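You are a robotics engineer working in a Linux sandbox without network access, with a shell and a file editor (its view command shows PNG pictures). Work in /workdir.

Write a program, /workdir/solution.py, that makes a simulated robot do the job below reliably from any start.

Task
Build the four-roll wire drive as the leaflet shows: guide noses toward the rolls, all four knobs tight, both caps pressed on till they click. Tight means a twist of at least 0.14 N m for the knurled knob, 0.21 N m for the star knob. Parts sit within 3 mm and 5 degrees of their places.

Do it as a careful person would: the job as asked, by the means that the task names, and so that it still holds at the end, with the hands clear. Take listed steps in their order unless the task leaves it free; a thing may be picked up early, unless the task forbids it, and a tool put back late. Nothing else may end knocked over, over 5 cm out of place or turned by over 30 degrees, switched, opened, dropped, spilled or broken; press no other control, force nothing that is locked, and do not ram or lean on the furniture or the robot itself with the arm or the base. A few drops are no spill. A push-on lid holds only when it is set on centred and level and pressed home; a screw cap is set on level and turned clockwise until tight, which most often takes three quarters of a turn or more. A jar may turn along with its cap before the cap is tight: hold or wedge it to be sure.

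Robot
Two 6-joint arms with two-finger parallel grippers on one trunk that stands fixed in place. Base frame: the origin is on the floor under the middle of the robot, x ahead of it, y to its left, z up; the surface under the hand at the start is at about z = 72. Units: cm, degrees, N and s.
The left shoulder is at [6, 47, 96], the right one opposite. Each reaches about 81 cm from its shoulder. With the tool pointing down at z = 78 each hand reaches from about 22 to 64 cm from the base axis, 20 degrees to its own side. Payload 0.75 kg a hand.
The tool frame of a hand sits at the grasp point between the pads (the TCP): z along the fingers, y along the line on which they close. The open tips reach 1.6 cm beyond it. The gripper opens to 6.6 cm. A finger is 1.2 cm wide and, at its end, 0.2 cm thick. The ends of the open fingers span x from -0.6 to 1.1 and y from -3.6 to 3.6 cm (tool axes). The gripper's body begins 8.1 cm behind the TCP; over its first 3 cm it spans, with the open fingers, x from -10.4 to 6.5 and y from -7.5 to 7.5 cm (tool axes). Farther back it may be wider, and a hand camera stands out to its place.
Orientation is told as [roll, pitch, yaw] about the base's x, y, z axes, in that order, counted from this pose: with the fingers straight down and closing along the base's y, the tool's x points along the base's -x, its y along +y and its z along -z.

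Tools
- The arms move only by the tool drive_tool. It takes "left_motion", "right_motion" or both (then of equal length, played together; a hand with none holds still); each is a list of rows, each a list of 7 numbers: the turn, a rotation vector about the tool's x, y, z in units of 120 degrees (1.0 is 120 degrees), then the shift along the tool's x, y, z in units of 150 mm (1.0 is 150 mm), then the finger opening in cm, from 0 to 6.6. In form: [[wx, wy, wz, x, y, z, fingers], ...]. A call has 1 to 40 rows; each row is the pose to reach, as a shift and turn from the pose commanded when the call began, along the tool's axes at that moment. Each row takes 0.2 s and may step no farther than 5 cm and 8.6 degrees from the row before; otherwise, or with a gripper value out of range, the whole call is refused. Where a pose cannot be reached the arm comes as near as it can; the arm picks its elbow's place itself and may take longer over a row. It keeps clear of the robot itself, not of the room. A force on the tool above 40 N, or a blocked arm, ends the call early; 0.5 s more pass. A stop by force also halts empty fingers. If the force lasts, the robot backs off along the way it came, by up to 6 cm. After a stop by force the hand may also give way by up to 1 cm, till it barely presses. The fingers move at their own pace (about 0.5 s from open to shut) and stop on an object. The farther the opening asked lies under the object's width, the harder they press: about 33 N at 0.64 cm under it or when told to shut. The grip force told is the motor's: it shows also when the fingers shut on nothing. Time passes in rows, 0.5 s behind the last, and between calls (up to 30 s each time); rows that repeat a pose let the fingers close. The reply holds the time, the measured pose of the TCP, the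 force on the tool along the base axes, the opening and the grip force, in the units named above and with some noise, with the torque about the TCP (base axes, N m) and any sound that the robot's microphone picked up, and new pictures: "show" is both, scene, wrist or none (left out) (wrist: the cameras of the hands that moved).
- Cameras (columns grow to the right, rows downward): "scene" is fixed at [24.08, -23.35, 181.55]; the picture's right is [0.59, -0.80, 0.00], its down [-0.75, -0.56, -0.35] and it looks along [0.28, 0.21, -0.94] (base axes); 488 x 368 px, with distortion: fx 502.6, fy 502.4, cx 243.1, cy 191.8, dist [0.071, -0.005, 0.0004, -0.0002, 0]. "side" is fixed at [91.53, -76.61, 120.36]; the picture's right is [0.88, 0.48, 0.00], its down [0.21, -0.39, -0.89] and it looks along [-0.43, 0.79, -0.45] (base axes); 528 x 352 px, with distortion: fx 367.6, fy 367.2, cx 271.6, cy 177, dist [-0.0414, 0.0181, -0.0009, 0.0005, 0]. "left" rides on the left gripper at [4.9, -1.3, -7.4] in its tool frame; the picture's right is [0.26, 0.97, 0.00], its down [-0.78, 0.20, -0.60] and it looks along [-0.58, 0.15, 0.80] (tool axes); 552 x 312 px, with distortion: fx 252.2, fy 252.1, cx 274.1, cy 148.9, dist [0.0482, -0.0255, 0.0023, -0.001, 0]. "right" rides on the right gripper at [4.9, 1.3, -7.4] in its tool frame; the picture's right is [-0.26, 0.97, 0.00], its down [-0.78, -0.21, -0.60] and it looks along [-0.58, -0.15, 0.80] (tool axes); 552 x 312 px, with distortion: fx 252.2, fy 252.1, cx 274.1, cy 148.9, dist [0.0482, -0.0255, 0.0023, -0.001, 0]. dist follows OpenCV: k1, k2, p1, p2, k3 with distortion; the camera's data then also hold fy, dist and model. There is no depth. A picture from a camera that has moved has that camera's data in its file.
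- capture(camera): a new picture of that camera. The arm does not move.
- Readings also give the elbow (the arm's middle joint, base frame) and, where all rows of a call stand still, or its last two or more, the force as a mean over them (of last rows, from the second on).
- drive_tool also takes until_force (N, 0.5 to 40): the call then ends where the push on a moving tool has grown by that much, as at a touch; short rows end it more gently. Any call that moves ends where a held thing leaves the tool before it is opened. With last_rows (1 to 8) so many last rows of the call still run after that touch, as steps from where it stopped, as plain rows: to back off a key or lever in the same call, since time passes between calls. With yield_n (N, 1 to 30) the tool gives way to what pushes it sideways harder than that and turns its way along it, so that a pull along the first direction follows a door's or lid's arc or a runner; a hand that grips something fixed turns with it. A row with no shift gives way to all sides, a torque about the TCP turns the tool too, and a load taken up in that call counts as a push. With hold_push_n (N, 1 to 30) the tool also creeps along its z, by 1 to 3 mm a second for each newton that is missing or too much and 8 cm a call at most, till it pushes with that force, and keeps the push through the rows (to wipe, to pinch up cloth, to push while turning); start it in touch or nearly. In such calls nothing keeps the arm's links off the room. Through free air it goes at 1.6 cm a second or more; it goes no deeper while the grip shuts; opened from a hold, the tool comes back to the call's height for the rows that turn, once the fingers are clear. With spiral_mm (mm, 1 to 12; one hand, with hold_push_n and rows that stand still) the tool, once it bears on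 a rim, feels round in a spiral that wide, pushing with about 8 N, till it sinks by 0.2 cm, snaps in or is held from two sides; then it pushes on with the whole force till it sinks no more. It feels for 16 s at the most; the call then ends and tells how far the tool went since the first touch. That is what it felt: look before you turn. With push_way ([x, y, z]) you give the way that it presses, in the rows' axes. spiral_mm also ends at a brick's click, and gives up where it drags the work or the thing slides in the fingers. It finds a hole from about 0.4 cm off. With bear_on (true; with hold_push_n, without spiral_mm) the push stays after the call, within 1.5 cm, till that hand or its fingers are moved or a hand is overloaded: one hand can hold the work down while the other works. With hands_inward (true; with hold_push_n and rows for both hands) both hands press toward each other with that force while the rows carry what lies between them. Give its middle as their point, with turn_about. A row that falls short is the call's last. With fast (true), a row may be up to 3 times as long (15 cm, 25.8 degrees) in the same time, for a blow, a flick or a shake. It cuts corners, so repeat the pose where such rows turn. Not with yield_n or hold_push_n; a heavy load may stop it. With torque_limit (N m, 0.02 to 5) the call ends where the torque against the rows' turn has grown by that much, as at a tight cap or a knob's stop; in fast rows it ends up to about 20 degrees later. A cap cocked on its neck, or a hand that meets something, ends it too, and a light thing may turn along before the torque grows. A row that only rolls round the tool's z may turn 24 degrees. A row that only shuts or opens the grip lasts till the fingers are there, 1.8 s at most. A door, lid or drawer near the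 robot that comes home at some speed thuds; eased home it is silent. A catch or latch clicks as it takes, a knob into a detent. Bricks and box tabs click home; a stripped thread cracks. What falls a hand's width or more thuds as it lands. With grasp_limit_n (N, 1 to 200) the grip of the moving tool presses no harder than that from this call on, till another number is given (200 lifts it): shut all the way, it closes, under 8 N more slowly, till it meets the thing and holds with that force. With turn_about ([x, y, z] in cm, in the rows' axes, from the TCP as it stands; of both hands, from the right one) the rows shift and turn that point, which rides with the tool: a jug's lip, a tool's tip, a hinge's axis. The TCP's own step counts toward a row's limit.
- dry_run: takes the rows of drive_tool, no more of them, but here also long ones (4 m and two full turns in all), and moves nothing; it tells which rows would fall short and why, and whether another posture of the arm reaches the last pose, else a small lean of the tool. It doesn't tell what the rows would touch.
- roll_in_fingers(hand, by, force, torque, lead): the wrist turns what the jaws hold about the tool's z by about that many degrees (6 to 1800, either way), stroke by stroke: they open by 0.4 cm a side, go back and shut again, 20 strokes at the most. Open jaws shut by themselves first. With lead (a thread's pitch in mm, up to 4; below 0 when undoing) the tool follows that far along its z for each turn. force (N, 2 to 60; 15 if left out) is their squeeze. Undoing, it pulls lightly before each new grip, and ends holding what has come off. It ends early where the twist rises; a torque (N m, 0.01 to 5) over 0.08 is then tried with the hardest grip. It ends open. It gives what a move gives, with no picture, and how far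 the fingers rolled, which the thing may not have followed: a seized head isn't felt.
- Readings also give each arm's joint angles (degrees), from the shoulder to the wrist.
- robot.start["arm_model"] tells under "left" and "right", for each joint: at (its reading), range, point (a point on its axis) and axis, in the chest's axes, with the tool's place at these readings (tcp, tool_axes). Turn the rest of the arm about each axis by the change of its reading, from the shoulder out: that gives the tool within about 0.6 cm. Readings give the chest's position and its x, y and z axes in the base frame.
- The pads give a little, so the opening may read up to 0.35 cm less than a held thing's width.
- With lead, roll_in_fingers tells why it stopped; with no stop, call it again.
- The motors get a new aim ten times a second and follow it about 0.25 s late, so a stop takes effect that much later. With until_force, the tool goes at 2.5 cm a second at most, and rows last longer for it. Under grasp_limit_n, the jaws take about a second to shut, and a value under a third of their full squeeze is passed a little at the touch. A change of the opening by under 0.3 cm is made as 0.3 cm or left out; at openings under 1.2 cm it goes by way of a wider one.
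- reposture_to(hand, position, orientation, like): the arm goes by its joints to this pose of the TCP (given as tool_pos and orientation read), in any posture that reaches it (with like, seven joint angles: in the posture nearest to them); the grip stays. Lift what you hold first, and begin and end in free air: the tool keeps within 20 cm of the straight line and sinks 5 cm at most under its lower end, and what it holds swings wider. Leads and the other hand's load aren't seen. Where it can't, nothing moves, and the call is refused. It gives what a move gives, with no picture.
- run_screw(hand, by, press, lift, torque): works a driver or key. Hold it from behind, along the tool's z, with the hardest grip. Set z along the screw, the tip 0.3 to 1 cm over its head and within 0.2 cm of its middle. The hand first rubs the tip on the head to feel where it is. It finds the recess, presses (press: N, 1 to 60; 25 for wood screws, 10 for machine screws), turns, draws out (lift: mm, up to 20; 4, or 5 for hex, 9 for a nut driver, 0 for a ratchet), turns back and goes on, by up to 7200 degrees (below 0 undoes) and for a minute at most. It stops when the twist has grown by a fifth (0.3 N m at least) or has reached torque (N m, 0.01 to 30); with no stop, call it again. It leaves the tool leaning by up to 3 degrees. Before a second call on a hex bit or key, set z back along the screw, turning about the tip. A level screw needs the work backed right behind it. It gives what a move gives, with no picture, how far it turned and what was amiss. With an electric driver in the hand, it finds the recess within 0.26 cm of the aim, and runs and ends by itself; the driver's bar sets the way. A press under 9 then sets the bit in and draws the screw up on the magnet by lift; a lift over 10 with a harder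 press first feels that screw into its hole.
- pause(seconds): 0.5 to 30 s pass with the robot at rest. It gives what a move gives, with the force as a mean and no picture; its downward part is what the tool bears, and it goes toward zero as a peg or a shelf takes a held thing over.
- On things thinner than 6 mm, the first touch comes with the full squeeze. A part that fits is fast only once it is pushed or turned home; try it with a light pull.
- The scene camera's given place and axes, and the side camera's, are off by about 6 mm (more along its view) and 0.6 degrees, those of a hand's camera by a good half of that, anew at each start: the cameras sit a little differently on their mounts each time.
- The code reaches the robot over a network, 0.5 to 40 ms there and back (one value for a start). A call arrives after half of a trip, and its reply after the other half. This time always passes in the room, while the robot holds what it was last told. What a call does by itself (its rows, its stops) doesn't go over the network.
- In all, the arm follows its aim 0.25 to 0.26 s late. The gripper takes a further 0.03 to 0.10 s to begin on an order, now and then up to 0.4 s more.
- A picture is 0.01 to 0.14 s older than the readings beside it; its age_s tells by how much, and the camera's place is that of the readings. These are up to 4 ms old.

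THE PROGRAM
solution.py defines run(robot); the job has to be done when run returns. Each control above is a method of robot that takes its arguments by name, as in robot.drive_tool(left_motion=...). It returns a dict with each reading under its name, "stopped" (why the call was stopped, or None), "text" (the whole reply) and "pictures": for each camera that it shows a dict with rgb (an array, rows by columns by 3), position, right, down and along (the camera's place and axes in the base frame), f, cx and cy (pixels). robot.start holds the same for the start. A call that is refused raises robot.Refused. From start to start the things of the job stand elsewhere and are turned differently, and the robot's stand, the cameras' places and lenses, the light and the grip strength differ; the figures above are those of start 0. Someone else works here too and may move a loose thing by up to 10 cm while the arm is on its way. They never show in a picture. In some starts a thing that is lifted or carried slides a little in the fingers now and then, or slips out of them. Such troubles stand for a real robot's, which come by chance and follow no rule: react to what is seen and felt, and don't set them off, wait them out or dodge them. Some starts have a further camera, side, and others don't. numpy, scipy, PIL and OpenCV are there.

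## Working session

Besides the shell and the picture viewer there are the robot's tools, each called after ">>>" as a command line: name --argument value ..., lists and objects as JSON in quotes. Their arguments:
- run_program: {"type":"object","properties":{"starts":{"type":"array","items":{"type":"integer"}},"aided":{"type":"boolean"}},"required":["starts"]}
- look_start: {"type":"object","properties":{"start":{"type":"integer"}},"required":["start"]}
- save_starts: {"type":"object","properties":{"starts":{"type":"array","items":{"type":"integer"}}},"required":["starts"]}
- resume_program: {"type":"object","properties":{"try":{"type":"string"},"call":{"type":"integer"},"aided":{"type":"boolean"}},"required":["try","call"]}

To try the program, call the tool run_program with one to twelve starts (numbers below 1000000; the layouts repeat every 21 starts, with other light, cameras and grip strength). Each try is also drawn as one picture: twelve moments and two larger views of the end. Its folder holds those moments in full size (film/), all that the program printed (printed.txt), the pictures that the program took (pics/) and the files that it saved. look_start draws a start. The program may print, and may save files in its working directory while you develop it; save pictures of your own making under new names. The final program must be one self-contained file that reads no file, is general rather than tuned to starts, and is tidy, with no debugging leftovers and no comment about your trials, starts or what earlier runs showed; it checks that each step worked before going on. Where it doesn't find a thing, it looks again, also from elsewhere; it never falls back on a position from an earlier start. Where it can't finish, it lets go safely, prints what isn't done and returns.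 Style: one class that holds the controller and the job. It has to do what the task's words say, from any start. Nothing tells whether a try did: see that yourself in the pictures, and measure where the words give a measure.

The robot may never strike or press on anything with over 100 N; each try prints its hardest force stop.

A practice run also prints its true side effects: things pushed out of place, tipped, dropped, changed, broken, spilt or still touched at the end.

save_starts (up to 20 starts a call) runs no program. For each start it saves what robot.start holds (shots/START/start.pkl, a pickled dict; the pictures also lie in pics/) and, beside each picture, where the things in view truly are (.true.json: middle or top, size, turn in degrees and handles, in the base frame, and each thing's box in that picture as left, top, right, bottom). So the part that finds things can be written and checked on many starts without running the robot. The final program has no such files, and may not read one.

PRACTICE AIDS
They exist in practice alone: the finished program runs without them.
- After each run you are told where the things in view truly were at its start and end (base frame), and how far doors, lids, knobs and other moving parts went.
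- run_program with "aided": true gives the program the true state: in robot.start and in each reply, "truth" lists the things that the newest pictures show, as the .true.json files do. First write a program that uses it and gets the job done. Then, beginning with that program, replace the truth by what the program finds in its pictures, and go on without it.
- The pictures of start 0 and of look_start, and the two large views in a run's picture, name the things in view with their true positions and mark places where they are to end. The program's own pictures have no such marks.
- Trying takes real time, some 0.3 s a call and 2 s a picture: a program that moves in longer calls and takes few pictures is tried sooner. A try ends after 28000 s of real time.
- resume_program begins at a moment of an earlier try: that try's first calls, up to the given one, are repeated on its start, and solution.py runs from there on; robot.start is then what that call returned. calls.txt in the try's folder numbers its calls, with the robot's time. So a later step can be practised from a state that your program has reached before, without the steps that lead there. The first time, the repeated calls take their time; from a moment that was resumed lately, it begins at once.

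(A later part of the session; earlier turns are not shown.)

```bash
cd /workdir && cat src/c_shape.py src/d_spot.py
```

```text
# ---------------------------------------------------------------- shapes
# Plate frame: on its top face at the middle pocket, x away from the robot. A part's frame lies at the
# middle of its underside (under the axle for a pressure arm), turned like the plate when assembled.
# A block is an upright box with rounded corners: x, y, half length, half width, radius, bottom, top.

PLATE_HEIGHT = 5.42
PLATE_OUTLINE = rectangle(9.44, 10.44, x=2.01)
POCKETS = (8., 0., -8.)
LANES = (3.6, -3.6)
MOTOR_X, SHAFT_X, AXLE_X, PIN_X, STUD_X = -3.744, -2., 2.06, 5.62, 8.82
POSTS = [(x, y, r, z0, z1) for y in LANES for x, r, z0, z1 in (
    (SHAFT_X, .5, 0, 2.22), (SHAFT_X, .27, 2.22, 3.13), (PIN_X, .3, 0, 1.36), (STUD_X, .35, 0, 2.1))]
FACES = ((0, -1), (1, -1), (0, 1), (1, 1))


def disc(r, z0, z1, x=0., y=0.):
    return x, y, 0, 0, r, z0, z1


PLATE_BLOCKS = ([(2, 0, 9.5, 10.5, 0, -PLATE_HEIGHT, 0), (2, 0, 9.5, 11.5, 0, -PLATE_HEIGHT, .2 - PLATE_HEIGHT),
                 disc(.47, 0, 1.4, MOTOR_X)] + [(0, y, .92, 1.44, 0, 0, .5) for y in POCKETS]
                + [disc(r, z0, z1, x, y) for x, y, r, z0, z1 in POSTS])
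LEAFLET_BLOCK, LEAFLET_LEAN = (6, 0, 6, 21.3, 0, 0, 30), 30 * DEG
GUIDES = ('inlet', 'middle', 'outlet')
NOSE = {'inlet': -1, 'middle': 0, 'outlet': 1}
GUIDE_BLOCK = (0, 0, .6, 1.1, 0, 0, 2.6)


def kind(blocks, width, low, period, entry):
    """width: across the grip; low: how far above the underside the fingertips stay; period: of its symmetry;
    entry: how far above its seat it first meets its post or pocket."""
    return SimpleNamespace(blocks=blocks, width=width, low=low, period=period * DEG, entry=entry,
                           height=max(block[6] for block in blocks))


KINDS = {
    'inlet': kind([GUIDE_BLOCK, (0, -1.6, 0, .5, .35, 1.2, 2.)], 1.2, 1., 360, .5),
    'middle': kind([GUIDE_BLOCK], 1.2, 1., 180, .5),
    'outlet': kind([GUIDE_BLOCK, (0, 1.6, 0, .5, .35, 1.2, 2.)], 1.2, 1., 360, .5),
    'pinion': kind([disc(1.8, 0, 1.)], 3.5, .2, 60, 1.4),
    'gear': kind([disc(2.2, 0, 1.)], 4.3, .2, 0, 3.13),
    'drive': kind([disc(2., 0, 1.2)], 4., .25, 0, 2.13),
    'knurl': kind([disc(1.3, 0, 1.4)], 2.6, .3, 0, .93),
    'arm': kind([(3.44, 0, 4.55, 1.1, 0, 0, 1.), disc(.5, 1., 2.1), disc(.35, 2.1, 3.)], 1., 1.2, 360, 2.1),
    'star': kind([disc(1.65, .9, 2.), disc(.95, 0, .9)], 3.2, .8, 0, 1.1),
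    'press': kind([disc(2., 0, 1.2)], 4., .25, 0, 2.),
    'cap': kind([disc(.9, 0, 1.4)], 1.8, .3, 0, .8)}

NAMES = {'inlet': 'inlet guide', 'middle': 'middle guide', 'outlet': 'outlet guide', 'pinion': 'motor pinion',
         'gear': 'drive gear', 'drive': 'drive roll', 'knurl': 'knurled knob', 'arm': 'pressure arm',
         'star': 'star knob', 'press': 'pressure roll', 'cap': 'axle cap'}

# Knobs: the height at which one rests on its thread, the pitch, and the twist that counts as tight.
THREADS = {'knurl': (.68, .1, .14), 'star': (.8, .125, .21)}
CAP_REST = .2

# The leaflet's steps in their order: the part and its place on the plate.
STEPS = ([(name, (0, y, 0)) for name, y in zip(GUIDES, POCKETS)] + [('pinion', (MOTOR_X, 0, 0))]
         + [(name, (x, y, z)) for name, x, z in (
             ('gear', SHAFT_X, 0), ('drive', SHAFT_X, 1.), ('knurl', SHAFT_X, 2.2), ('arm', AXLE_X, 0),
             ('star', STUD_X, 1.), ('press', AXLE_X, 1.), ('cap', AXLE_X, 2.2)) for y in LANES])


def block_planes(block, T, grow=0.):
    x, y, a, b, r, z0, z1 = block
    outline = rectangle(a + r, b + r, x, y) if a + b else circle(r, 12, x, y)
    return prism(outline, z0, z1, -grow) @ inv(T)


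def corners(block):
    x, y, a, b, r, z0, z1 = block
    outline = rectangle(a + r, b + r, x, y) if a + b else circle(r, 20, x, y)
    return np.array([(*point, z) for point in outline for z in (z0, z1)])


def hull_of(name, T):
    return apply(T, np.vstack([corners(block) for block in KINDS[name].blocks]))


def middle_of(name, T):
    return apply(T, corners(KINDS[name].blocks[0]).mean(0))


def turned(name, T, angle):
    """A part's pose after a turn about the upright through its middle."""
    return flat(*middle_of(name, T), angle) @ pose(-middle_of(name, T)) @ T


def grounded(name, T):
    """A part's pose, raised or lowered till it touches the table."""
    return lifted(T, TABLE - hull_of(name, T)[:, 2].min())


def rests(name):
    """The ways in which a part can lie on the table, as far as they look different; the first is upright."""
    tips = {'cap': (0, 90, 180), 'star': (0, 54, 90, 180), 'arm': (0, 90, -90), 'middle': (0, 90, 180),
            'inlet': (0, -90, 180, 47, 149), 'outlet': (0, 90, 180, -47, -149)}.get(name, (0, 90))
    sides = (90, -90)[:(name in GUIDES) + abs(NOSE.get(name, 0))]
    return [about(0, tip * DEG) for tip in tips] + [about(1, side * DEG) for side in sides]


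def unspun(name, T):
    """The pose of a round part that lies on its side, spun about its axis so that its y points upward."""
    return T @ flat(0, 0, 0, -np.arctan2(T[2, 0], T[2, 1])) if KINDS[name].period < 2 and abs(T[2, 2]) < .999 else T


def at_rest(name, T):
    """A pose tipped about its origin into the nearest way to lie."""
    T = unspun(name, T) if abs(T[2, 2]) < .9 else T
    R = max(rests(name), key=lambda R: R[2] @ T[2, :3])
    return flat(*T[:3, 3], yaw_of(T[:3, :3] @ R.T)) @ pose(R=R)


def upright(T):
    return T[2, 2] > .9


def rest_poses(name, place, fallen):
    """Poses of a part with its middle over a place on the table, at all turns: upright or, if fallen, any way."""
    for R in rests(name) if fallen else [np.eye(3)]:
        period = KINDS[name].period if abs(R[2, 2]) > .99 else 2 * np.pi
        T = grounded(name, pose(place - middle_of(name, pose(R=R)), R))
        yield from (turned(name, T, turn) for turn in np.arange(0, period if period > 2 else .1, 12 * DEG))


def distance(X, block):
    """Signed distance of points from a block."""
    x, y, a, b, r, z0, z1 = block
    u, v = np.abs(X[..., 0] - x) - a, np.abs(X[..., 1] - y) - b
    side = np.hypot(u.clip(0), v.clip(0)) + np.minimum(np.maximum(u, v), 0) - r
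    over = np.maximum(z0 - X[..., 2], X[..., 2] - z1)
    return np.hypot(side.clip(0), over.clip(0)) + np.minimum(np.maximum(side, over), 0)


PLATE_SOLIDS = ([prism(PLATE_OUTLINE, -.92, -.11), prism(circle(.47, 6, MOTOR_X), 0, 1.336, .02)]
                + [prism(circle(r, 16, x, y), z0, z1, .02) for x, y, r, z0, z1 in POSTS]
                + [prism(wall, 0, .51, .04) for y in POCKETS for sign in (-1, 1)
                   for wall in (rectangle(.142, 1.44, sign * .782, y), rectangle(.925, .152, 0, y + sign * 1.288))])


def plate_model(eye):
    E = []
    for i, (axis, sign) in enumerate(FACES):
        a, b = PLATE_OUTLINE[i - 1], PLATE_OUTLINE[i]
        z = -.875 if (eye[axis] - a[axis]) * sign > 0 else -.09
        E.append(line((*a, z), (*b, z), 14))
    for y in POCKETS:
        outer, inner = rectangle(.925, 1.44, y=y), rectangle(.64, 1.135, y=y)
        for i, (axis, sign) in enumerate(FACES):
            facing = (eye[axis] - outer[i, axis]) * sign / np.linalg.norm(eye - (0, y, 0))
            if abs(facing) > .25:
                wall = outer if facing > 0 else inner
                E += [line((*wall[i - 1], z), (*wall[i], z), 4 - i % 2, dark) for z, dark in ((0, UP), (.51, -UP))]
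    for x, y, r, z0, z1 in POSTS:
        near, plain = np.arctan2(eye[1] - y, eye[0] - x), int(x != STUD_X)
        E.append(flanks(r, z0, z1, 4, eye, x, y))
        if z0 == 0:
            E.append(arc(r, 0, 3, near, 1, x, y, up=plain))
        E.append(arc(r, z1 - .03, 3, near, 1, x, y, up=-1) if r > .4 else
                 arc(r - .07, z1, 3, near + np.pi, .9, x, y, up=plain))
    foot, top = circle(.47, 6, MOTOR_X), circle(.345, 6, MOTOR_X)
    for i in range(6):
        E += [line((*foot[i - 1], 0), (*foot[i], 0), 1), line((*top[i - 1], 1.39), (*top[i], 1.39), 1),
              line((*foot[i], 0), (*foot[i], 1.29), 3)]
    return np.vstack(E), PLATE_SOLIDS


def box_edges(eye, outline, z0, z1, counts):
    facing = [(eye[axis] - outline[i, axis]) * sign / np.linalg.norm(eye - (*outline[i], z1))
              for i, (axis, sign) in enumerate(FACES)]
    E = []
    for i in range(4):
        E += [line((*outline[i - 1], z), (*outline[i], z), counts[i % 2])
              for z, open_face in ((z1, eye[2] > z1), (z0, eye[2] < z0)) if open_face or facing[i] > .12]
        if max(facing[i], facing[(i + 1) % 4]) > .12:
            E.append(line((*outline[i], z0), (*outline[i], z1), counts[2]))
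    return E


def polygon(outline, z, n=1, inward=0):
    return np.vstack([line((*a, z), (*b, z), n, (*(-inward * (a + b)), 0))
                      for a, b in zip(np.roll(outline, 1, 0), outline)])


def part_edges(name, eye):
    near, solids = np.arctan2(eye[1], eye[0]), []
    if eye[2] < KINDS[name].height and name not in GUIDES + ('arm',):  # from the side or from below
        E = []
        for *_, r, z0, z1 in KINDS[name].blocks:
            E += [flanks(r, z0, z1, 5, eye), arc(r, z1 - .1, 12, near, 1.3),
                  arc(r, z0, 28) if eye[2] < z0 else arc(r, z0, 12, near, 1.3)]
            solids.append(prism(circle(r), z0, z1, .15))
    elif name in ('pinion', 'gear'):
        r, bore = (1.8, polygon(circle(.478, 6), .97, 4, 1)) if name == 'pinion' else (2.2, arc(.517, .97, 24, out=-1))
        E = [bore, flanks(r + .08, 0, .97, 5, eye)]
        if np.linalg.norm(eye) > 14:  # from here on the teeth blur into a rim
            E += [arc(r, .97, 20, near + np.pi, 1.5), arc(r, 0, 16, near, 1.3)]
    elif name == 'drive':
        E = [arc(.517, 1.19, 20, out=-1), arc(1.677, 1.19, 32, out=-1), arc(1.935, 1.19, 24),
             arc(2.01, .04, 12, near, 1.3), flanks(2., 0, 1.19, 4, eye)]
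    elif name == 'press':
        E = [arc(.517, 1.17, 24, out=-1), arc(1.94, 1.17, 36), arc(1.99, .02, 10, near, 1.2),
             flanks(1.95, 0, 1.17, 3, eye)]
    elif name == 'knurl':
        E = [arc(.312, 1.38, 16, out=-1), arc(1.21, 1.38, 28), arc(1.25, 0, 12, near, 1.2),
             flanks(1.3, 0, 1.38, 4, eye)]
    elif name == 'cap':
        E = [arc(.897, 1.22, 12, near, 1.6), arc(.897, 1.22, 8, near + np.pi, 1.2), arc(.895, .01, 12, near, 1.3),
             flanks(.895, 0, 1.22, 5, eye)]
    elif name == 'star':
        lobes = circle(1, 48) * (1.579 + .115 * np.cos(np.arange(48) * np.pi / 4))[:, None]
        under = polygon(lobes, .9)
        E = [arc(.387, 2., 14, out=-1), arc(.56, 2., 20, out=1), polygon(lobes, 1.91), arc(.936, 0, 6, near, 1),
             under[under[:, :2] @ (np.cos(near), np.sin(near)) > .5]]
        solids = [prism(circle(1.48), .9, 1.8, .1)]
    elif name == 'arm':
        E = box_edges(eye, rectangle(4.53, 1.085, 3.44), 0, .99, (4, 12, 1))
        E += [arc(.345, .99, 12, x=PIN_X - AXLE_X, out=-1), arc(.446, .99, 12, x=STUD_X - AXLE_X, out=-1),
              flanks(.49, .99, 2.09, 4, eye), arc(.49, .99, 6, near, 1.2), flanks(.354, 2.09, 2.84, 3, eye),
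              arc(.284, 2.94, 4, near + np.pi, 1)]
        solids = [prism(circle(.49), .99, 2.09), prism(circle(.354), 2.09, 2.94)]
    else:
        outline, nose = rectangle(.59, 1.1), NOSE[name]
        E, solids = box_edges(eye, outline, .01, 2.55, (7, 4, 7)), [prism(outline, 0, 2.55, .05)]
        end = np.sign(eye[1])
        if end != nose and abs(eye[1]) - 1.1 > .4 * np.linalg.norm(eye) and np.linalg.norm(eye) < 14:
            E.append(arc(.1, 1.1 * end, 8, y=1.6, out=-1)[:, [0, 2, 1, 3, 5, 4, 6, 8, 7]])  # the wire's hole
        if nose:
            across = np.cross((0, 1, 0), eye - (0, 0, 1.6))
            across /= np.linalg.norm(across)
            E += [line((0, nose * 1.1, 1.6) + side * .5 * across, (0, nose * 2.4, 1.6) + side * .21 * across, 6)
                  for side in (-1, 1)]
    return np.vstack(E), solids


def part_model(name, shaded=True):
    """A part's edges by the eye's place; unshaded, they do not tell which side is the darker."""
    def model(eye):
        E, solids = part_edges(name, eye)
        return E * np.repeat((1, 1, shaded), 3), solids
    return model


# Cross-sections of a finger along the tool's z: z, far x, near x, inner y, outer y (from the pad's plane).
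FINGER = np.array([[1.6, -.19, .77, 0, .32], [-1.7, -1.33, 1.47, .28, 1.64],
                   [-4.3, -2.7, 2.9, .5, 3.2], [-8., -2.9, 2.9, .5, 4.2]])
PAD = np.array([.29, 0, 1.32])  # a point between the pads, close to their tips


def finger_model(opening):
    E = []
    for side in (-1, 1):
        for a, b, n, dark in (((-.189, -.005, 1.6), (-1.915, .454, -3.4), 14, (1, 1, 0)),
                              ((-.189, -.005, 1.6), (.772, -.005, 1.6), 6, (0, 1, 0)),
                              ((.772, .339, 1.6), (1.468, 1.642, -1.7), 14, (-1, -1, 0))):
            a, b = np.add([a, b], (0, opening / 2, 0)) * (1, side, 1)
            E.append(line(a, b, n, np.multiply(dark, (1, side, 1))))
    return lambda eye: (np.vstack(E), [])


def finger_hulls(opening, grow=0.):
    """Corner points of the convex pieces of both fingers, in the tool frame."""
    return [np.array([(x, side * (opening / 2 + y), z + grow) for z, far, near, inner, outer in FINGER[i:i + 2]
                      for x in (far - grow, near + grow) for y in (inner + .1 - grow, outer + grow)])
            for side in (-1, 1) for i in range(2)]


def hand_points(opening, side):
    """Points on the fingers and on the gripper's body, in the tool frame, and the margin that each wants."""
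    fingers = []
    for z in (1.6, 1.2, .7, .1, -.7, -1.7, -3, -4.3, -6):
        far, near, inner, outer = (np.interp(-z, -FINGER[:, 0], column) for column in FINGER[:, 1:].T)
        fingers += [(x, s * (opening / 2 + y), z) for x in np.linspace(far, near, 4) for y in (inner, outer)
                    for s in (-1, 1)]
    body = [np.stack(np.meshgrid(*ticks), -1).reshape(-1, 3) for ticks in (
        ((-3, 0, 3), np.linspace(-7.5, 7.5, 9), (-8.1, -11)),
        ((-10.4, -8, -5.5), (-2.5, 0, 2.5), (-8.1, -11)),
        ((3.8, 6.5), np.array([-1.5, 0, 1.5]) - 1.3 * side, (-6.7, -8.5, -11)),
        ((-3.5, 3.5), (-3.5, 0, 3.5), (-14, -18, -22)))]
    points = np.vstack([fingers, *body])
    return points, np.interp(-points[:, 2], (-1.6, 8), (0, .5))


def grasp(name, heading, tilt):
    """Tool pose in a part's frame that holds it at the fingertips, whose lowest corner lies near its axis,
    and the width between the pads. A guide may also be taken from end to end."""
    R, behind = hand_axes(heading, tilt), np.interp(tilt / DEG, (0, 15, 30, 48), (.48, .25, .05, -.15))
    if name == 'star':  # it may lie at the end of the reach
        behind += np.interp(tilt / DEG, (36, 45), (0, .35))
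    corner = np.array([-behind * np.cos(heading), -behind * np.sin(heading), KINDS[name].low])
    width = KINDS[name].width
    if name in GUIDES and abs(np.cos(heading)) > .7:
        corner[1] += .65 * NOSE[name]
        width = 2.2 + 1.3 * abs(NOSE[name])
    return pose(corner - R @ (FINGER[0, 2], 0, FINGER[0, 0]), R), width


def tipping_grasps(name, T, tilt):
    """Tool poses, with their widths, that hold a fallen part by a level axis about which it can be tipped."""
    spins = range(0, 180, 15) if KINDS[name].period < 2 and T[2, 2] < -.9 else (0,)
    for axis in [about(2, spin * DEG)[:, 0] for spin in spins] + [np.array([0, 1., 0])] * (name in GUIDES):
        endwise = name in GUIDES and axis[1]
        point = apply(T, (0, .65 * NOSE[name] if endwise else 0, KINDS[name].low + .5))
        for x, y, z in (T[:3, :3] @ axis, -T[:3, :3] @ axis):
            if abs(z) < .1:
                R = hand_axes(np.arctan2(-x, y), tilt)
                yield (pose(point - R @ (PAD + (.15 * np.sign(tilt), 0, 0)), R),
                       2.2 + 1.3 * abs(NOSE[name]) if endwise else KINDS[name].width)


def headroom(part, tool):
    """How far the fingertips have to rise from a grasp to be level with the part's top."""
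    tips = apply(tool, [(x, 0, FINGER[0, 0]) for x in FINGER[0, 1:3]])
    return hull_of(part.kind, part.T)[:, 2].max() - tips[:, 2].min()


# ---------------------------------------------------------------- colours and silhouettes
# A tone is a colour relative to the table around it: redness, blueness and brightness, as logarithms.

TONES = {'inlet': (-.04, .1, .35), 'middle': (-.59, -.28, -.5), 'outlet': (.17, -.62, -.75),
         'pinion': (.23, -.74, -.55), 'gear': (-.04, .14, -.75), 'drive': (1., -.01, -.48), 'knurl': (.11, -1.02, -.15),
         'arm': (-.6, .6, -.35), 'star': (-.01, .07, -.8), 'press': (-.05, .11, .25), 'cap': (.44, -.38, -.2)}
TIP = .4
TONE_SPREAD = np.array([.12, .22, .3])
FAMILIES = (('inlet', 'press'), ('gear', 'star'), ('outlet', 'pinion', 'knurl', 'cap'), ('middle',), ('drive',), ('arm',))


def paint(view, hulls):
    """Mask of the pixels that convex bodies cover; each is given by its corner points."""
    mask = np.zeros(view.rgb.shape[:2], np.uint8)
    for hull in hulls:
        if ((hull - view.T[:3, 3]) @ view.T[:3, 2]).min() > .3:
            cv2.fillConvexPoly(mask, cv2.convexHull((project(view, hull) * 8).astype(np.int32)), 1, shift=3)
    return mask > 0


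def silhouette(view, blocks, T):
    return paint(view, [apply(T, corners(block)) for block in blocks])


def grown(mask, pixels):
    return cv2.dilate(np.uint8(mask), cv2.getStructuringElement(cv2.MORPH_ELLIPSE, (2 * pixels + 1,) * 2)) > 0


def on_level(view, pixels, z):
    way, eye = rays(view, pixels), view.T[:3, 3]
    return eye + way * ((z - eye[2]) / np.minimum(way[:, 2], -.01))[:, None]


def read_tones(view):
    """Give a view the tone of each pixel, the open pixels over the table, and those that are not table."""
    image = np.log(cv2.GaussianBlur(view.rgb, (0, 0), .8) + 6)
    tone = np.dstack([image[..., 0] - image[..., 1], image[..., 2] - image[..., 1], image.mean(2)])
    small, size = tone[::4, ::4], tuple(map(int, view.size))
    X = on_level(view, np.stack(np.meshgrid(*[np.arange(0, n, 4) for n in size]), -1), TABLE)
    x, y = X[:, :2].T.reshape(2, *small.shape[:2])
    covered = hidden(X, view.T[:3, 3], view.blockers).reshape(x.shape) | (x < 20) | (x > 84) | (np.abs(y) > 62)
    view.open = view.free & ~grown(cv2.resize(np.float32(covered), size) > .5, 3)
    bare = view.open[::4, ::4] & (x > 26) & (x < 72) & (np.abs(y) < 50)
    table = np.median(small[bare] if bare.any() else small.reshape(-1, 3), 0)
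    for sigma, slack in ((12, (.06, .1, .5)), (5, (.03, .05, .15))):
        w = np.float32(bare & (np.abs(small - table) < slack).all(2))[..., None]
        table = (cv2.GaussianBlur(small * w, (0, 0), sigma) + .01 * table) / (cv2.GaussianBlur(w, (0, 0), sigma)[..., None] + .01)
    view.tone = tone - cv2.resize(np.float32(table), size)
    red, blue, bright = view.tone.transpose(2, 0, 1)
    view.thing = view.open & ((blue > .055) | (blue < -.3) | (np.abs(red) > .2) | ((bright < -.55) & (blue > -.02)))


def patches(view):
    """Patches of one family of colours: the family, the middle pixel and the area in square centimetres."""
    misfit = [np.min([np.linalg.norm((view.tone - TONES[name]) / TONE_SPREAD, axis=2) for name in family], 0)
              for family in FAMILIES]
    nearest = np.argmin(misfit, 0)
    for i, family in enumerate(FAMILIES):
        mask = cv2.morphologyEx(np.uint8(view.thing & (nearest == i)), cv2.MORPH_OPEN, np.ones((4, 4), np.uint8))
        _, _, stats, middles = cv2.connectedComponentsWithStats(mask)
        for pixels, middle in zip(stats[1:, 4], middles[1:]):
            way = on_level(view, middle, TABLE + 1)[0] - view.T[:3, 3]
            yield family, middle, pixels * (way @ view.T[:3, 2]) ** 3 / np.linalg.norm(way) / view.focal.prod()


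def likeness(view, name, T):
    """How well a part at a pose explains the picture (0 to 1), and the share of it that is in open view."""
    body = silhouette(view, KINDS[name].blocks, T)
    seen, ring = body & view.open, grown(body, 5) & ~grown(body, 1) & view.open
    if seen.sum() < 20 or not ring.any():
        return 0., 0.
    misfit = np.linalg.norm((view.tone[seen] - TONES[name]) / TONE_SPREAD, axis=1)
    colour = np.exp(-np.percentile(misfit, 25) ** 2 / 8)
    whole = in_frame(view, hull_of(name, T)).mean()
    return colour * view.thing[seen].mean() ** 2 * (1 - view.thing[ring].mean()) ** 2, whole * seen.sum() / body.sum()


def nose_sign(view, T, end):
    """From -1 to 1: whether a ridge stands out from the table where a guide's nose at this end would be."""
    eye = view.T[:3, 3]
    across = np.cross((0, 1, 0), apply(inv(T), eye) - (0, 0, 1.6))
    X = apply(T, np.array([[(0, end * y, 1.6) + side * across / np.linalg.norm(across)
                            for y in np.linspace(1.5, 2.25, 6)] for side in (-.58, 0, .58)]))
    pixels, body = project(view, X), np.uint8(grown(silhouette(view, [GUIDE_BLOCK], T), 1))
    covered = hidden(X.reshape(-1, 3), eye, view.blockers).reshape(3, -1) | (sample(body, pixels, cv2.INTER_NEAREST) > 0)
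    clear = (in_frame(view, X) & ~covered).all(0)
    left, middle, right = np.log(sample(cv2.GaussianBlur(view.rgb, (0, 0), .8), pixels).clip(0) + 8)
    ridge = np.sqrt(((middle - left) * (middle - right)).sum(1).clip(0))[clear]
    return np.clip((np.median(ridge) - .42) / .2, -1, 1) * min(len(ridge), 3) / 3 if len(ridge) else 0.


def hole_sign(view, name, T):
    """From -1 to 1: whether the hole that a guide or cap at this pose would show is there."""
    holes = ([(np.array((0, end * 1.1, 1.6)), (0, end, 0), .3) for end in (-1, 1) if end != NOSE[name]]
             if name in GUIDES else [(np.zeros(3), -UP, .65)] * (name == 'cap'))
    way, grey = apply(inv(T), view.T[:3, 3]), np.log(cv2.GaussianBlur(view.rgb.mean(2), (0, 0), .6) + 8)
    for place, normal, radius in holes:
        facing = (way - place) @ normal / np.linalg.norm(way - place)
        ring = radius * circle(1, 12) @ [(1, 0, 0), np.cross(normal, (1, 0, 0))]
        X = apply(T, place + np.multiply.outer((0, .3, 1), ring))
        if facing > .2 and in_frame(view, X).all() and not hidden(X[2], view.T[:3, 3], view.blockers).any():
            shades = sample(grey, project(view, X))
            depth = np.percentile(shades[2], 25) - shades[:2].min()
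            return np.clip((depth - .12) / .12, -1, 1) * min((facing - .2) / .3, 1)
    return 0.


def fit_resting(views, name, T, give, reaches, prior=None, tip=.4):
    """Fit a part that lies still: its place, its turn and, within `give`, its height."""
    errors = np.kron(np.eye(2), T[:3, :3].T) * spread((1, 1, give), (tip, tip, 8))
    fit = fit_pose(views, part_model(name, T[2, 3] < TABLE + PLATE_HEIGHT - 1), T, errors, reaches, prior)
    fit.T = at_rest(name, fit.T)
    return fit


def laid_down(view, name, T):
    """A part's pose, moved along the line of sight till it rests on the table."""
    T = at_rest(name, T)
    return pose(on_level(view, project(view, T[:3, 3]), grounded(name, T)[2, 3])[0], T[:3, :3])


def weigh_pose(view, name, T):
    """Fit of a fallen part near a guessed pose, with a score from its edges, its colour, its hole and its nose."""
    start = (search_pose(view, part_model(name), [T], 34) + [T])[0]
    fit = fit_resting([view], name, laid_down(view, name, start), .3, (5, 3, 2), tip=TIP)
    fit.like = likeness(view, name, fit.T)[0]
    fit.score = fit.share + .8 * fit.like + .25 * hole_sign(view, name, fit.T)
    fit.score += .12 * nose_sign(view, fit.T, NOSE[name]) if NOSE.get(name) else 0
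    return fit


def spot_parts(view, kinds, fallen):
    """The parts of these kinds, fallen or only upright, on the table in a view with tones: score, kind and pose."""
    found = []
    for family, middle, area in patches(view):
        options = []
        for name in (name for name in family if name in kinds):
            place = on_level(view, middle, TABLE + middle_of(name, np.eye(4))[2])[0]
            guesses, way = list(rest_poses(name, place, fallen)), place - view.T[:3, 3]
            full = silhouette(view, KINDS[name].blocks, guesses[0]).sum() * (way @ view.T[:3, 2]) ** 3 / np.linalg.norm(way)
            if not .25 < area * view.focal.prod() / (full + 1) < 1.7 + fallen:
                continue
            starts = [laid_down(view, name, T)
                      for T in search_pose(view, part_model(name), guesses, 14 if name == 'arm' else 7)[:3 + 5 * fallen]]
            for T in starts + [turned(name, T, np.pi) for T in starts if KINDS[name].period > 4]:
                fit = fit_resting([view], name, T, .05, (4, 2))
                like, seen = likeness(view, name, fit.T)
                options.append((like * seen * fit.share, name, grounded(name, fit.T)))
        if options:
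            found.append(max(options, key=lambda option: option[0]))
    return found


def find_leaflet(views):
    """Pose of the leaning leaflet: the plane on which the views agree, and its stretch with the most print."""
    details = [np.tanh(8 * (cv2.GaussianBlur(grey, (0, 0), 1.5) - cv2.GaussianBlur(grey, (0, 0), 4)))
               for view in views for grey in [np.log(view.rgb.mean(2) + 8)]]
    y, z = np.meshgrid(np.arange(-50, 50, .5), np.arange(2, 18, .5))

    def agreement(x, yaw):
        T = flat(x, 0, TABLE, yaw * DEG) @ pose(R=about(1, LEAFLET_LEAN))
        X = apply(T, np.dstack([0 * y, y, z]))
        seen = np.array([in_frame(v, X) * sample(np.float32(v.free), project(v, X), cv2.INTER_NEAREST) for v in views])
        g, n = seen * [sample(d, project(v, X), cv2.INTER_LINEAR) for d, v in zip(details, views)], seen.sum(0)
        columns = ((g.sum(0) ** 2 - (g * g).sum(0)) / np.maximum(n * (n - 1), 6)).mean(0)
        stretches = np.convolve(columns, np.ones(85) / 85, 'same')
        return stretches.max(), x, yaw, T @ pose((0, y[0, stretches.argmax()], 0))

    best = max(agreement(x, yaw) for x in range(64, 82) for yaw in range(-15, 16, 5))
    best = max(agreement(best[1] + x, best[2] + yaw) for x in (-.5, 0, .5) for yaw in (-3, -1.5, 0, 1.5, 3))
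    say('leaflet', best[:3], best[3][:2, 3])
    return best[3] if best[0] > .06 else None
```

```bash
cd /workdir && cat src/e_core.py
```

```text
# ---------------------------------------------------------------- the controller and the job

FRICTION = np.array([.28, .8, .27, .14, .08, .26]) * DEG
SAG = np.array([0, .025, .011, .031, .047, 0]) * DEG
GIVE = np.array([.4, .42, .8, .8, .8, .8]) * DEG  # of each joint, per N m
ARM_PRIOR = np.r_[np.array([1.2, .8, .8, 3, 3, 3]) * DEG, .8, .8, .4, spread((.3, .3, .6), .35)]
CALIBRATION_PRIOR = np.r_[3, 3, 3 * DEG, ARM_PRIOR, ARM_PRIOR]
CARRY_HEIGHT = TABLE + PLATE_HEIGHT + 7.5


class WireDrive:
    def __init__(self, robot):
        self.robot = robot
        self.reply = start = robot.start
        self.arms = [self.describe_arm(start, name, side) for name, side in (('left', 1), ('right', -1))]
        self.left, self.right = self.arms
        self.plate = self.plate_guess = self.leaflet = None
        self.parts = []
        self.last_places = []
        self.surveyed = False
        self.sounds = ''
        self.sightings = []
        self.calibration = np.zeros(len(CALIBRATION_PRIOR))

    @staticmethod
    def describe_arm(start, name, side):
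        model = start['arm_model'][name]
        points = np.array(model['point'] + [model['tcp']])
        upper, fore, hand = np.linalg.norm(points[[3, 5, 7]] - points[[1, 3, 5]], axis=1)
        arm = SimpleNamespace(name=name, side=side, shoulder=points[1] + start['chest position'],
                              links=(0, upper, fore, 0, 0, hand), offset=np.zeros(6), shift=np.zeros(3),
                              trim=np.zeros(6), way=np.zeros(6), friction=FRICTION.copy(), part=None, held=None,
                              parked=False, grip=start[name + '_width'], width=start[name + '_width'])
        tool, view = read_pose(start, name), make_view(start['pictures'][name])
        arm.lens = {key: getattr(view, key) for key in ('focal', 'centre', 'dist', 'size')}
        arm.q = inverse(arm, tool)
        arm.command = arm.q - WireDrive.sag(arm, arm.q)
        arm.mount = arm.nominal_mount = inv(tool) @ view.T
        return arm

    # ------------------------------------------------------------ moving

    @staticmethod
    def sag(arm, q):
        """How far the joints come to rest beyond their command under the hand's weight."""
        T, J = forward(arm, q, True)
        return -SAG * (J[:3].T + np.cross(J[3:].T, -10 * T[:3, 2]))[:, 2]

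    @staticmethod
    def tool(arm):
        return tool_at(arm, arm.q)

    def note(self, reply):
        self.reply = reply
        self.sounds += str(reply.get('heard') or '')
        for arm in self.arms:
            arm.q = inverse(arm, read_pose(reply, arm.name))
            arm.width = reply[arm.name + '_width']
            if arm.part:
                arm.part.T = self.tool(arm) @ arm.held

    def send(self, arm, commands, grips=None, **options):
        """Play joint commands as drive_tool rows; False if the robot cut them short."""
        grips = [arm.grip] * len(commands) if grips is None else grips
        rows, last = [], arm.command
        for q, grip in zip(commands, grips):
            sweep = np.abs(forward(arm, last, True)[1] @ (q - last))
            n = int(max(np.linalg.norm(sweep[:3]) / 3.5, np.linalg.norm(sweep[3:]) / (7 * DEG),
                        np.abs(q - last).max() / (9 * DEG))) + 1
            rows += [(last + (q - last) * (i + 1) / n, grip) for i in range(n)]
            last = q
        while rows:
            batch, rows = rows[:40], rows[40:]
            origin = forward(arm, arm.command)
            motion = [[*map(float, np.roll(gap(origin, forward(arm, q)), 3) / np.repeat([120 * DEG, 15], 3)),
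                       float(np.clip(grip, 0, 6.6))] for q, grip in batch]
            extra = {key: value for key, value in options.items() if key != 'show' or not rows}
            self.note(self.robot.drive_tool(**{arm.name + '_motion': motion}, **extra))
            arm.command, arm.grip = batch[-1]
            cut = self.reply['stopped'] or 'out of reach' in self.reply['text'] or 'hold_push_n' in options
            if cut:
                arm.command, arm.way, arm.trim = arm.q - self.sag(arm, arm.q), np.zeros(6), np.zeros(6)
            if arm.part and arm.width < .4:
                part, arm.part = arm.part, None
                self.forget(part)
                raise RuntimeError('it slipped out of the fingers')
            if cut:
                return False
        return True

    def aim(self, arm, q, way):
        """Command that brings the joints to the readings q when they arrive going that way."""
        return q - self.sag(arm, q) + arm.friction * way + arm.trim

    def follow(self, arm, path, grips=None, rest=0, **options):
        """Go through joint readings, leading each joint by its friction."""
        last, commands = arm.q, []
        for q in path:
            moving = np.abs(q - last) > .06 * DEG
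            arm.way = np.where(moving, np.sign(q - last), arm.way)
            last = np.where(moving, q, last)
            commands.append(self.aim(arm, q, arm.way))
        if grips is not None:
            grips = list(np.broadcast_to(grips, len(path))) + [np.ravel(grips)[-1]] * rest
        return self.send(arm, commands + commands[-1:] * rest, grips, **options)

    @staticmethod
    def straight(arm, start, goal, stride=1.):
        """Joint readings along a straight, eased line."""
        d = gap(start, goal)
        n = int(1.5 * max(np.linalg.norm(d[:3]) / stride, np.linalg.norm(d[3:]) / (5 * DEG))) + 1
        return [joints_for(arm, blend(start, goal, t)) for t in ease(n)]

    @staticmethod
    def curved(arm, start, goal):
        """Eased line in joint space, which keeps the wrist from folding, raised wherever it would dip."""
        ends = tool_at(arm, start), tool_at(arm, goal)
        n = int(1.5 * max(np.linalg.norm(gap(*ends)[:3]) / 3.3, np.abs(goal - start).max() / (8 * DEG))) + 2
        path = []
        for t in ease(n):
            q = start + (goal - start) * t
            p = tool_at(arm, q)[:3, 3]
            dip = max(0, ends[0][2, 3] * (1 - t) + ends[1][2, 3] * t - p[2])
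            path.append(q - np.eye(6)[1] * dip / np.linalg.norm((p - arm.shoulder)[:2]))
        return path

    @staticmethod
    def learn(arm, path):
        """After a free move: book the miss of the joints that ran to the end on the command and on their friction."""
        miss = (arm.q - path[-1] - arm.trim).clip(-DEG, DEG)
        miss *= (path[-1] - path[max(-len(path), -5)]) * arm.way > .5 * DEG
        arm.command = arm.command + .2 * miss
        arm.friction = (arm.friction - .1 * miss * arm.way).clip(.3 * FRICTION, 2 * FRICTION)

    def glide(self, arm, goal, stride=1., free=True, **options):
        path = self.straight(arm, self.tool(arm), goal, stride)
        done = self.follow(arm, path, **options)
        if done and free:
            self.learn(arm, path)
        return done

    def travel(self, arm, goal, height=CARRY_HEIGHT, **options):
        """Up, across at a safe height and down."""
        start, arm.parked = self.tool(arm), False
        top = [lifted(T, max(0, height - T[2, 3])) for T in (start, goal)]
        path = self.straight(arm, start, top[0], 2.) if top[0][2, 3] > start[2, 3] + .3 else [arm.q]
        path += self.curved(arm, path[-1], joints_for(arm, top[1]))
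        if top[1][2, 3] > goal[2, 3]:
            path += self.straight(arm, top[1], goal, 2.)
        arm.trim = np.zeros(6)
        done = self.follow(arm, path, **options)
        if done:
            self.learn(arm, path)
        return done

    def reach(self, arm, goal, **options):
        """Go straight to a pose where the way is clear, else over the top; a blocked hand rises and tries again."""
        way = [blend(self.tool(arm), goal, t) for t in np.linspace(.1, .9, 9)]
        near = np.linalg.norm(gap(way[0], way[-1])[:3]) < 12 and np.abs(joints_for(arm, goal) - arm.q).max() < 60 * DEG
        if arm.part is None and near and self.clearance(arm, way, 6.6, self.obstacles()).min() > .3:
            done = self.glide(arm, goal, 2., **options)
        else:
            done = self.travel(arm, goal, **options)
        if not done and not self.travel(arm, goal, CARRY_HEIGHT + 4, **options):
            raise RuntimeError('the hand was stopped on its way')

    def hover(self, arm, goal, point, slack, tries=4):
        """Come down on a pose, each time from the same side of every joint, till a tool point is within the slack."""
        q = joints_for(arm, goal)
        above = joints_for(arm, lifted(goal, .8)) - q
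        arm.way = np.where(np.abs(above) > .05 * DEG, -np.sign(above), 1)
        back = above - arm.way * (2 * arm.friction + np.array([.2, 0, .2, .3, .3, .3]) * DEG)
        for attempt in range(tries):
            command = self.aim(arm, q, arm.way)
            self.send(arm, [command + back * t for t in (1, 1, .6, .3, 0, 0)])
            miss = apply(self.tool(arm), point) - apply(goal, point)
            say('   hover', miss)
            if np.hypot(*miss[:2]) < slack:
                break
            if attempt < tries - 1:
                arm.trim = arm.trim - (arm.q - q) * 1 / (attempt + 1.6)
        return miss

    def slide(self, arm, start, goal, n=4, sway=None, **options):
        """Shift the command as from one pose to another. Only idle joints and those that sway change their lead."""
        q = joints_for(arm, start)
        path = np.array([joints_for(arm, blend(start, goal, t)) for t in np.arange(1, n + 1) / n]) - q
        ways = np.tile(arm.way + np.sign(path[-1]) * (arm.way == 0) * (np.abs(path[-1]) > .05 * DEG), (n, 1))
        if sway is not None:
            path[:, 3:5] += sway
            ways[:, 3:5] = np.sign(np.diff(path[:, 3:5], axis=0, prepend=0))
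        commands, arm.way = arm.command + path + arm.friction * (ways - arm.way), ways[-1]
        return self.send(arm, commands, **options)

    def fingers(self, arm, opening, **options):
        return self.send(arm, [arm.command] * 2, [opening] * 2, **options)

    def park(self, arm):
        if not arm.parked:
            self.travel(arm, pose((27, 38 * arm.side, 96), hand_axes(-10 * DEG * arm.side, 0)), 88.)
        arm.parked = True

    def other(self, arm):
        return self.right if arm is self.left else self.left

    def make_room(self, arm):
        self.park(self.other(arm))

    # ------------------------------------------------------------ looking

    def look(self, arm, picture=None):
        """The hand camera's picture at its calibrated pose, with the fingers marked as blocking."""
        picture = picture or (self.reply.get('pictures') or {}).get(arm.name)
        if picture is None:
            picture = self.robot.capture(camera=arm.name)['pictures'][arm.name]
        view = make_view(picture)
        view.arm, view.opening = arm, arm.width
        view.q = inverse(arm, view.T @ inv(arm.nominal_mount))
        view.tool = tool_at(arm, view.q)
        view.T = view.tool @ arm.mount
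        view.blockers = self.finger_solids(view.tool, arm.width)
        view.blockers += self.finger_solids(self.tool(self.other(arm)), self.other(arm).width)
        view.free = ~paint(view, [apply(view.tool, hull) for hull in finger_hulls(arm.width, .2)])
        return view

    @staticmethod
    def finger_solids(tool, opening, grow=.08):
        return [ConvexHull(apply(tool, hull)).equations for hull in finger_hulls(opening, grow)]

    def fixtures(self, grow=0.):
        """The plate's body and the leaflet as convex solids."""
        solids = [block_planes(block, self.plate, grow) for block in PLATE_BLOCKS[:2]]
        return solids if self.leaflet is None else solids + [block_planes(LEAFLET_BLOCK, self.leaflet, grow + .5)]

    def solids(self, subject=None):
        """All known things but the subject, as convex solids."""
        solids = [block_planes(block, part.T, .04) for part in self.parts if part is not subject
                  for block in KINDS[part.kind].blocks]
        return solids if subject is None else solids + [solid @ inv(self.plate) for solid in PLATE_SOLIDS]

    def among(self, view, subject=None):
        """The view with all known things but its subject as further blockers."""
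        return SimpleNamespace(**{**vars(view), 'blockers': view.blockers + self.solids(subject)})

    def set_calibration(self, x):
        self.calibration = x
        self.plate = pose((*x[:2], 0)) @ self.plate_guess @ flat(0, 0, 0, x[2])
        for arm, own in zip(self.arms, x[3:].reshape(2, -1)):
            arm.offset, arm.shift, arm.mount = own[:6], own[6:9], arm.nominal_mount @ step(own[9:])

    def calibrate(self):
        """Joint offsets, arm bases, camera mounts and plate pose that explain all sightings."""
        def residuals(x):
            self.set_calibration(x)
            out = [x / CALIBRATION_PRIOR]
            for arm, q, seen, rows in self.sightings:
                expected = inv(arm.mount)
                if q is not None:
                    expected = expected @ inv(tool_at(arm, q)) @ self.plate
                r = rows[:, :6] @ gap(seen, expected) - rows[:, 6]
                out.append(r / (1 + r @ r / 100) ** .25)
            return np.hstack(out)
        self.set_calibration(least_squares(residuals, self.calibration, x_scale=CALIBRATION_PRIOR, max_nfev=15).x)

    def sight_fingers(self, views):
        """Find the open fingers in the brightest pixels of several views, in which they alone stay dark."""
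        arm, model = views[0].arm, finger_model(views[0].opening)
        view = SimpleNamespace(**{**vars(views[0]), 'T': arm.mount, 'blockers': [], 'free': np.ones_like(views[0].free),
                                  'light': np.max([v.light for v in views], 0),
                                  'rgb': np.max([v.rgb for v in views], 0)})
        vars(view).pop('field', None)
        guesses = [pose(arm.mount[:3, 2] * depth) for depth in np.arange(-1.4, 1.5, .2)]
        fit = best_fit([fit_pose([view], model, T, spread(.5, .6), (6, 4, 3, 2))
                        for T in search_pose(view, model, guesses, 30)[:4]])
        say('fingers', fit.share, sh(fit.T))
        if fit.share > .8:
            self.sightings.append((arm, None, inv(view.T) @ fit.T, condense(fit, np.diag(spread(.01, .1)))))
            self.calibrate()

    def sight_plate(self, view, doubt):
        """Find the plate in a view whose pose may be off by `doubt` degrees."""
        along, guesses = view.T[:3, 2], []
        middle = view.T[:3, 3] + 15 * along
        for roll in np.arange(-(doubt // 2), doubt // 2 + 1) * 2 * DEG:
            for depth in ((-1.6, 0, 1.6) if doubt > 4 else (-.7, 0, .7) if doubt > 1 else (0,)):
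                guesses.append(step(np.r_[middle + depth * along, roll * along]) @ pose(-middle) @ self.plate)
        fit = best_fit([fit_pose([view], plate_model, T, spread(2, 5), (6, 4, 3, 2))
                        for T in search_pose(view, plate_model, guesses, int(8 * doubt))[:4]])
        say('plate', view.arm.name, round(fit.share, 2), fit.count)
        if fit.share < .7 or fit.count < 90:
            return False
        eye = apply(inv(fit.T), view.T[:3, 3])
        errors = np.c_[np.diag(spread(.02, .1)), np.r_[eye * np.linalg.norm(eye) * 2e-4, 0, 0, 0]]
        self.sightings.append((view.arm, view.q, inv(view.T) @ fit.T, condense(fit, errors)))
        self.calibrate()
        return True

    # ------------------------------------------------------------ finding the plate

    @staticmethod
    def viewpoint(arm, target, heading, tilt, distance):
        """Tool pose whose camera sees the target between and beyond the fingers."""
        R = hand_axes(heading, tilt)
        return pose(target - R @ (arm.mount[:3, 3] * (1, 0, 1) + distance * np.array([-.5, 0, .87])), R)

    @staticmethod
    def bearing(arm, point):
        return np.arctan2(point[1] - arm.shoulder[1], point[0] - arm.shoulder[0])

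    def guess_plate(self):
        """Rough place of the plate from the scene camera: the patch of its size that is greyer than the table."""
        view = make_view(self.robot.capture(camera='scene')['pictures']['scene'])
        xs, ys = np.arange(25, 85, .25), np.arange(-40, 40, .25)
        grid = np.stack([*np.meshgrid(xs, ys, indexing='ij'), np.full((len(xs), len(ys)), TABLE + PLATE_HEIGHT)], -1)
        image = np.log(sample(cv2.GaussianBlur(view.rgb, (0, 0), .6), project(view, grid)).clip(0) + 8)
        blue = image[..., 2] - image[..., :2].mean(2)
        grey = np.float32(np.abs(blue - np.median(blue[in_frame(view, grid)]) - .25) < .13) * in_frame(view, grid)
        score = 2 * cv2.blur(grey, (83, 75)) - cv2.blur(grey, (99, 91))
        i, j = np.unravel_index(score.argmax(), score.shape)
        return flat(xs[i] - PLATE_OUTLINE[:, 0].mean(), ys[j], TABLE + PLATE_HEIGHT)

    def calibrate_arm(self, arm):
        middle, found, views = apply(self.plate, (1, 0, 0)), 0, []
        for turn, tilt, distance in ((-25, 12, 24), (-45, 22, 17), (0, 0, 36), (32, 10, 30), (30, 33, 17),
                                     (0, 18, 16), (-15, 8, 30), (15, 20, 22), (-35, 15, 20), (0, 10, 25)):
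            heading = self.bearing(arm, middle) - turn * DEG * arm.side
            poses = [self.viewpoint(arm, middle, heading, (tilt + extra) * DEG, distance) for extra in range(0, 25, 3)]
            poses = [T for T in poses if reach_margin(joints_for(arm, T)) > 5 and T[2, 3] > middle[2] + 6]
            if not poses:
                continue
            self.travel(arm, poses[0], 0., rest=2, show='wrist')
            views.append(self.look(arm))
            found += self.sight_plate(views[-1], 8 if found == 0 else 4 if found < 3 else 2)
            if found == 6:
                break
        self.sight_fingers(views)
        return views if found >= 4 else []

    def set_up(self):
        """Find the plate, calibrate both arms on it and find the leaflet."""
        for _ in range(2):
            for arm in self.arms:
                self.park(arm)
            self.plate_guess, self.sightings, views = self.guess_plate(), [], []
            self.set_calibration(np.zeros(len(CALIBRATION_PRIOR)))
            for arm in self.arms:
                self.make_room(arm)
                views.append(self.calibrate_arm(arm))
            if all(views):
                views = sum(views, [])
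                for view in views:
                    view.T = tool_at(view.arm, view.q) @ view.arm.mount
                self.leaflet = find_leaflet(views)
                return True
        return False
```

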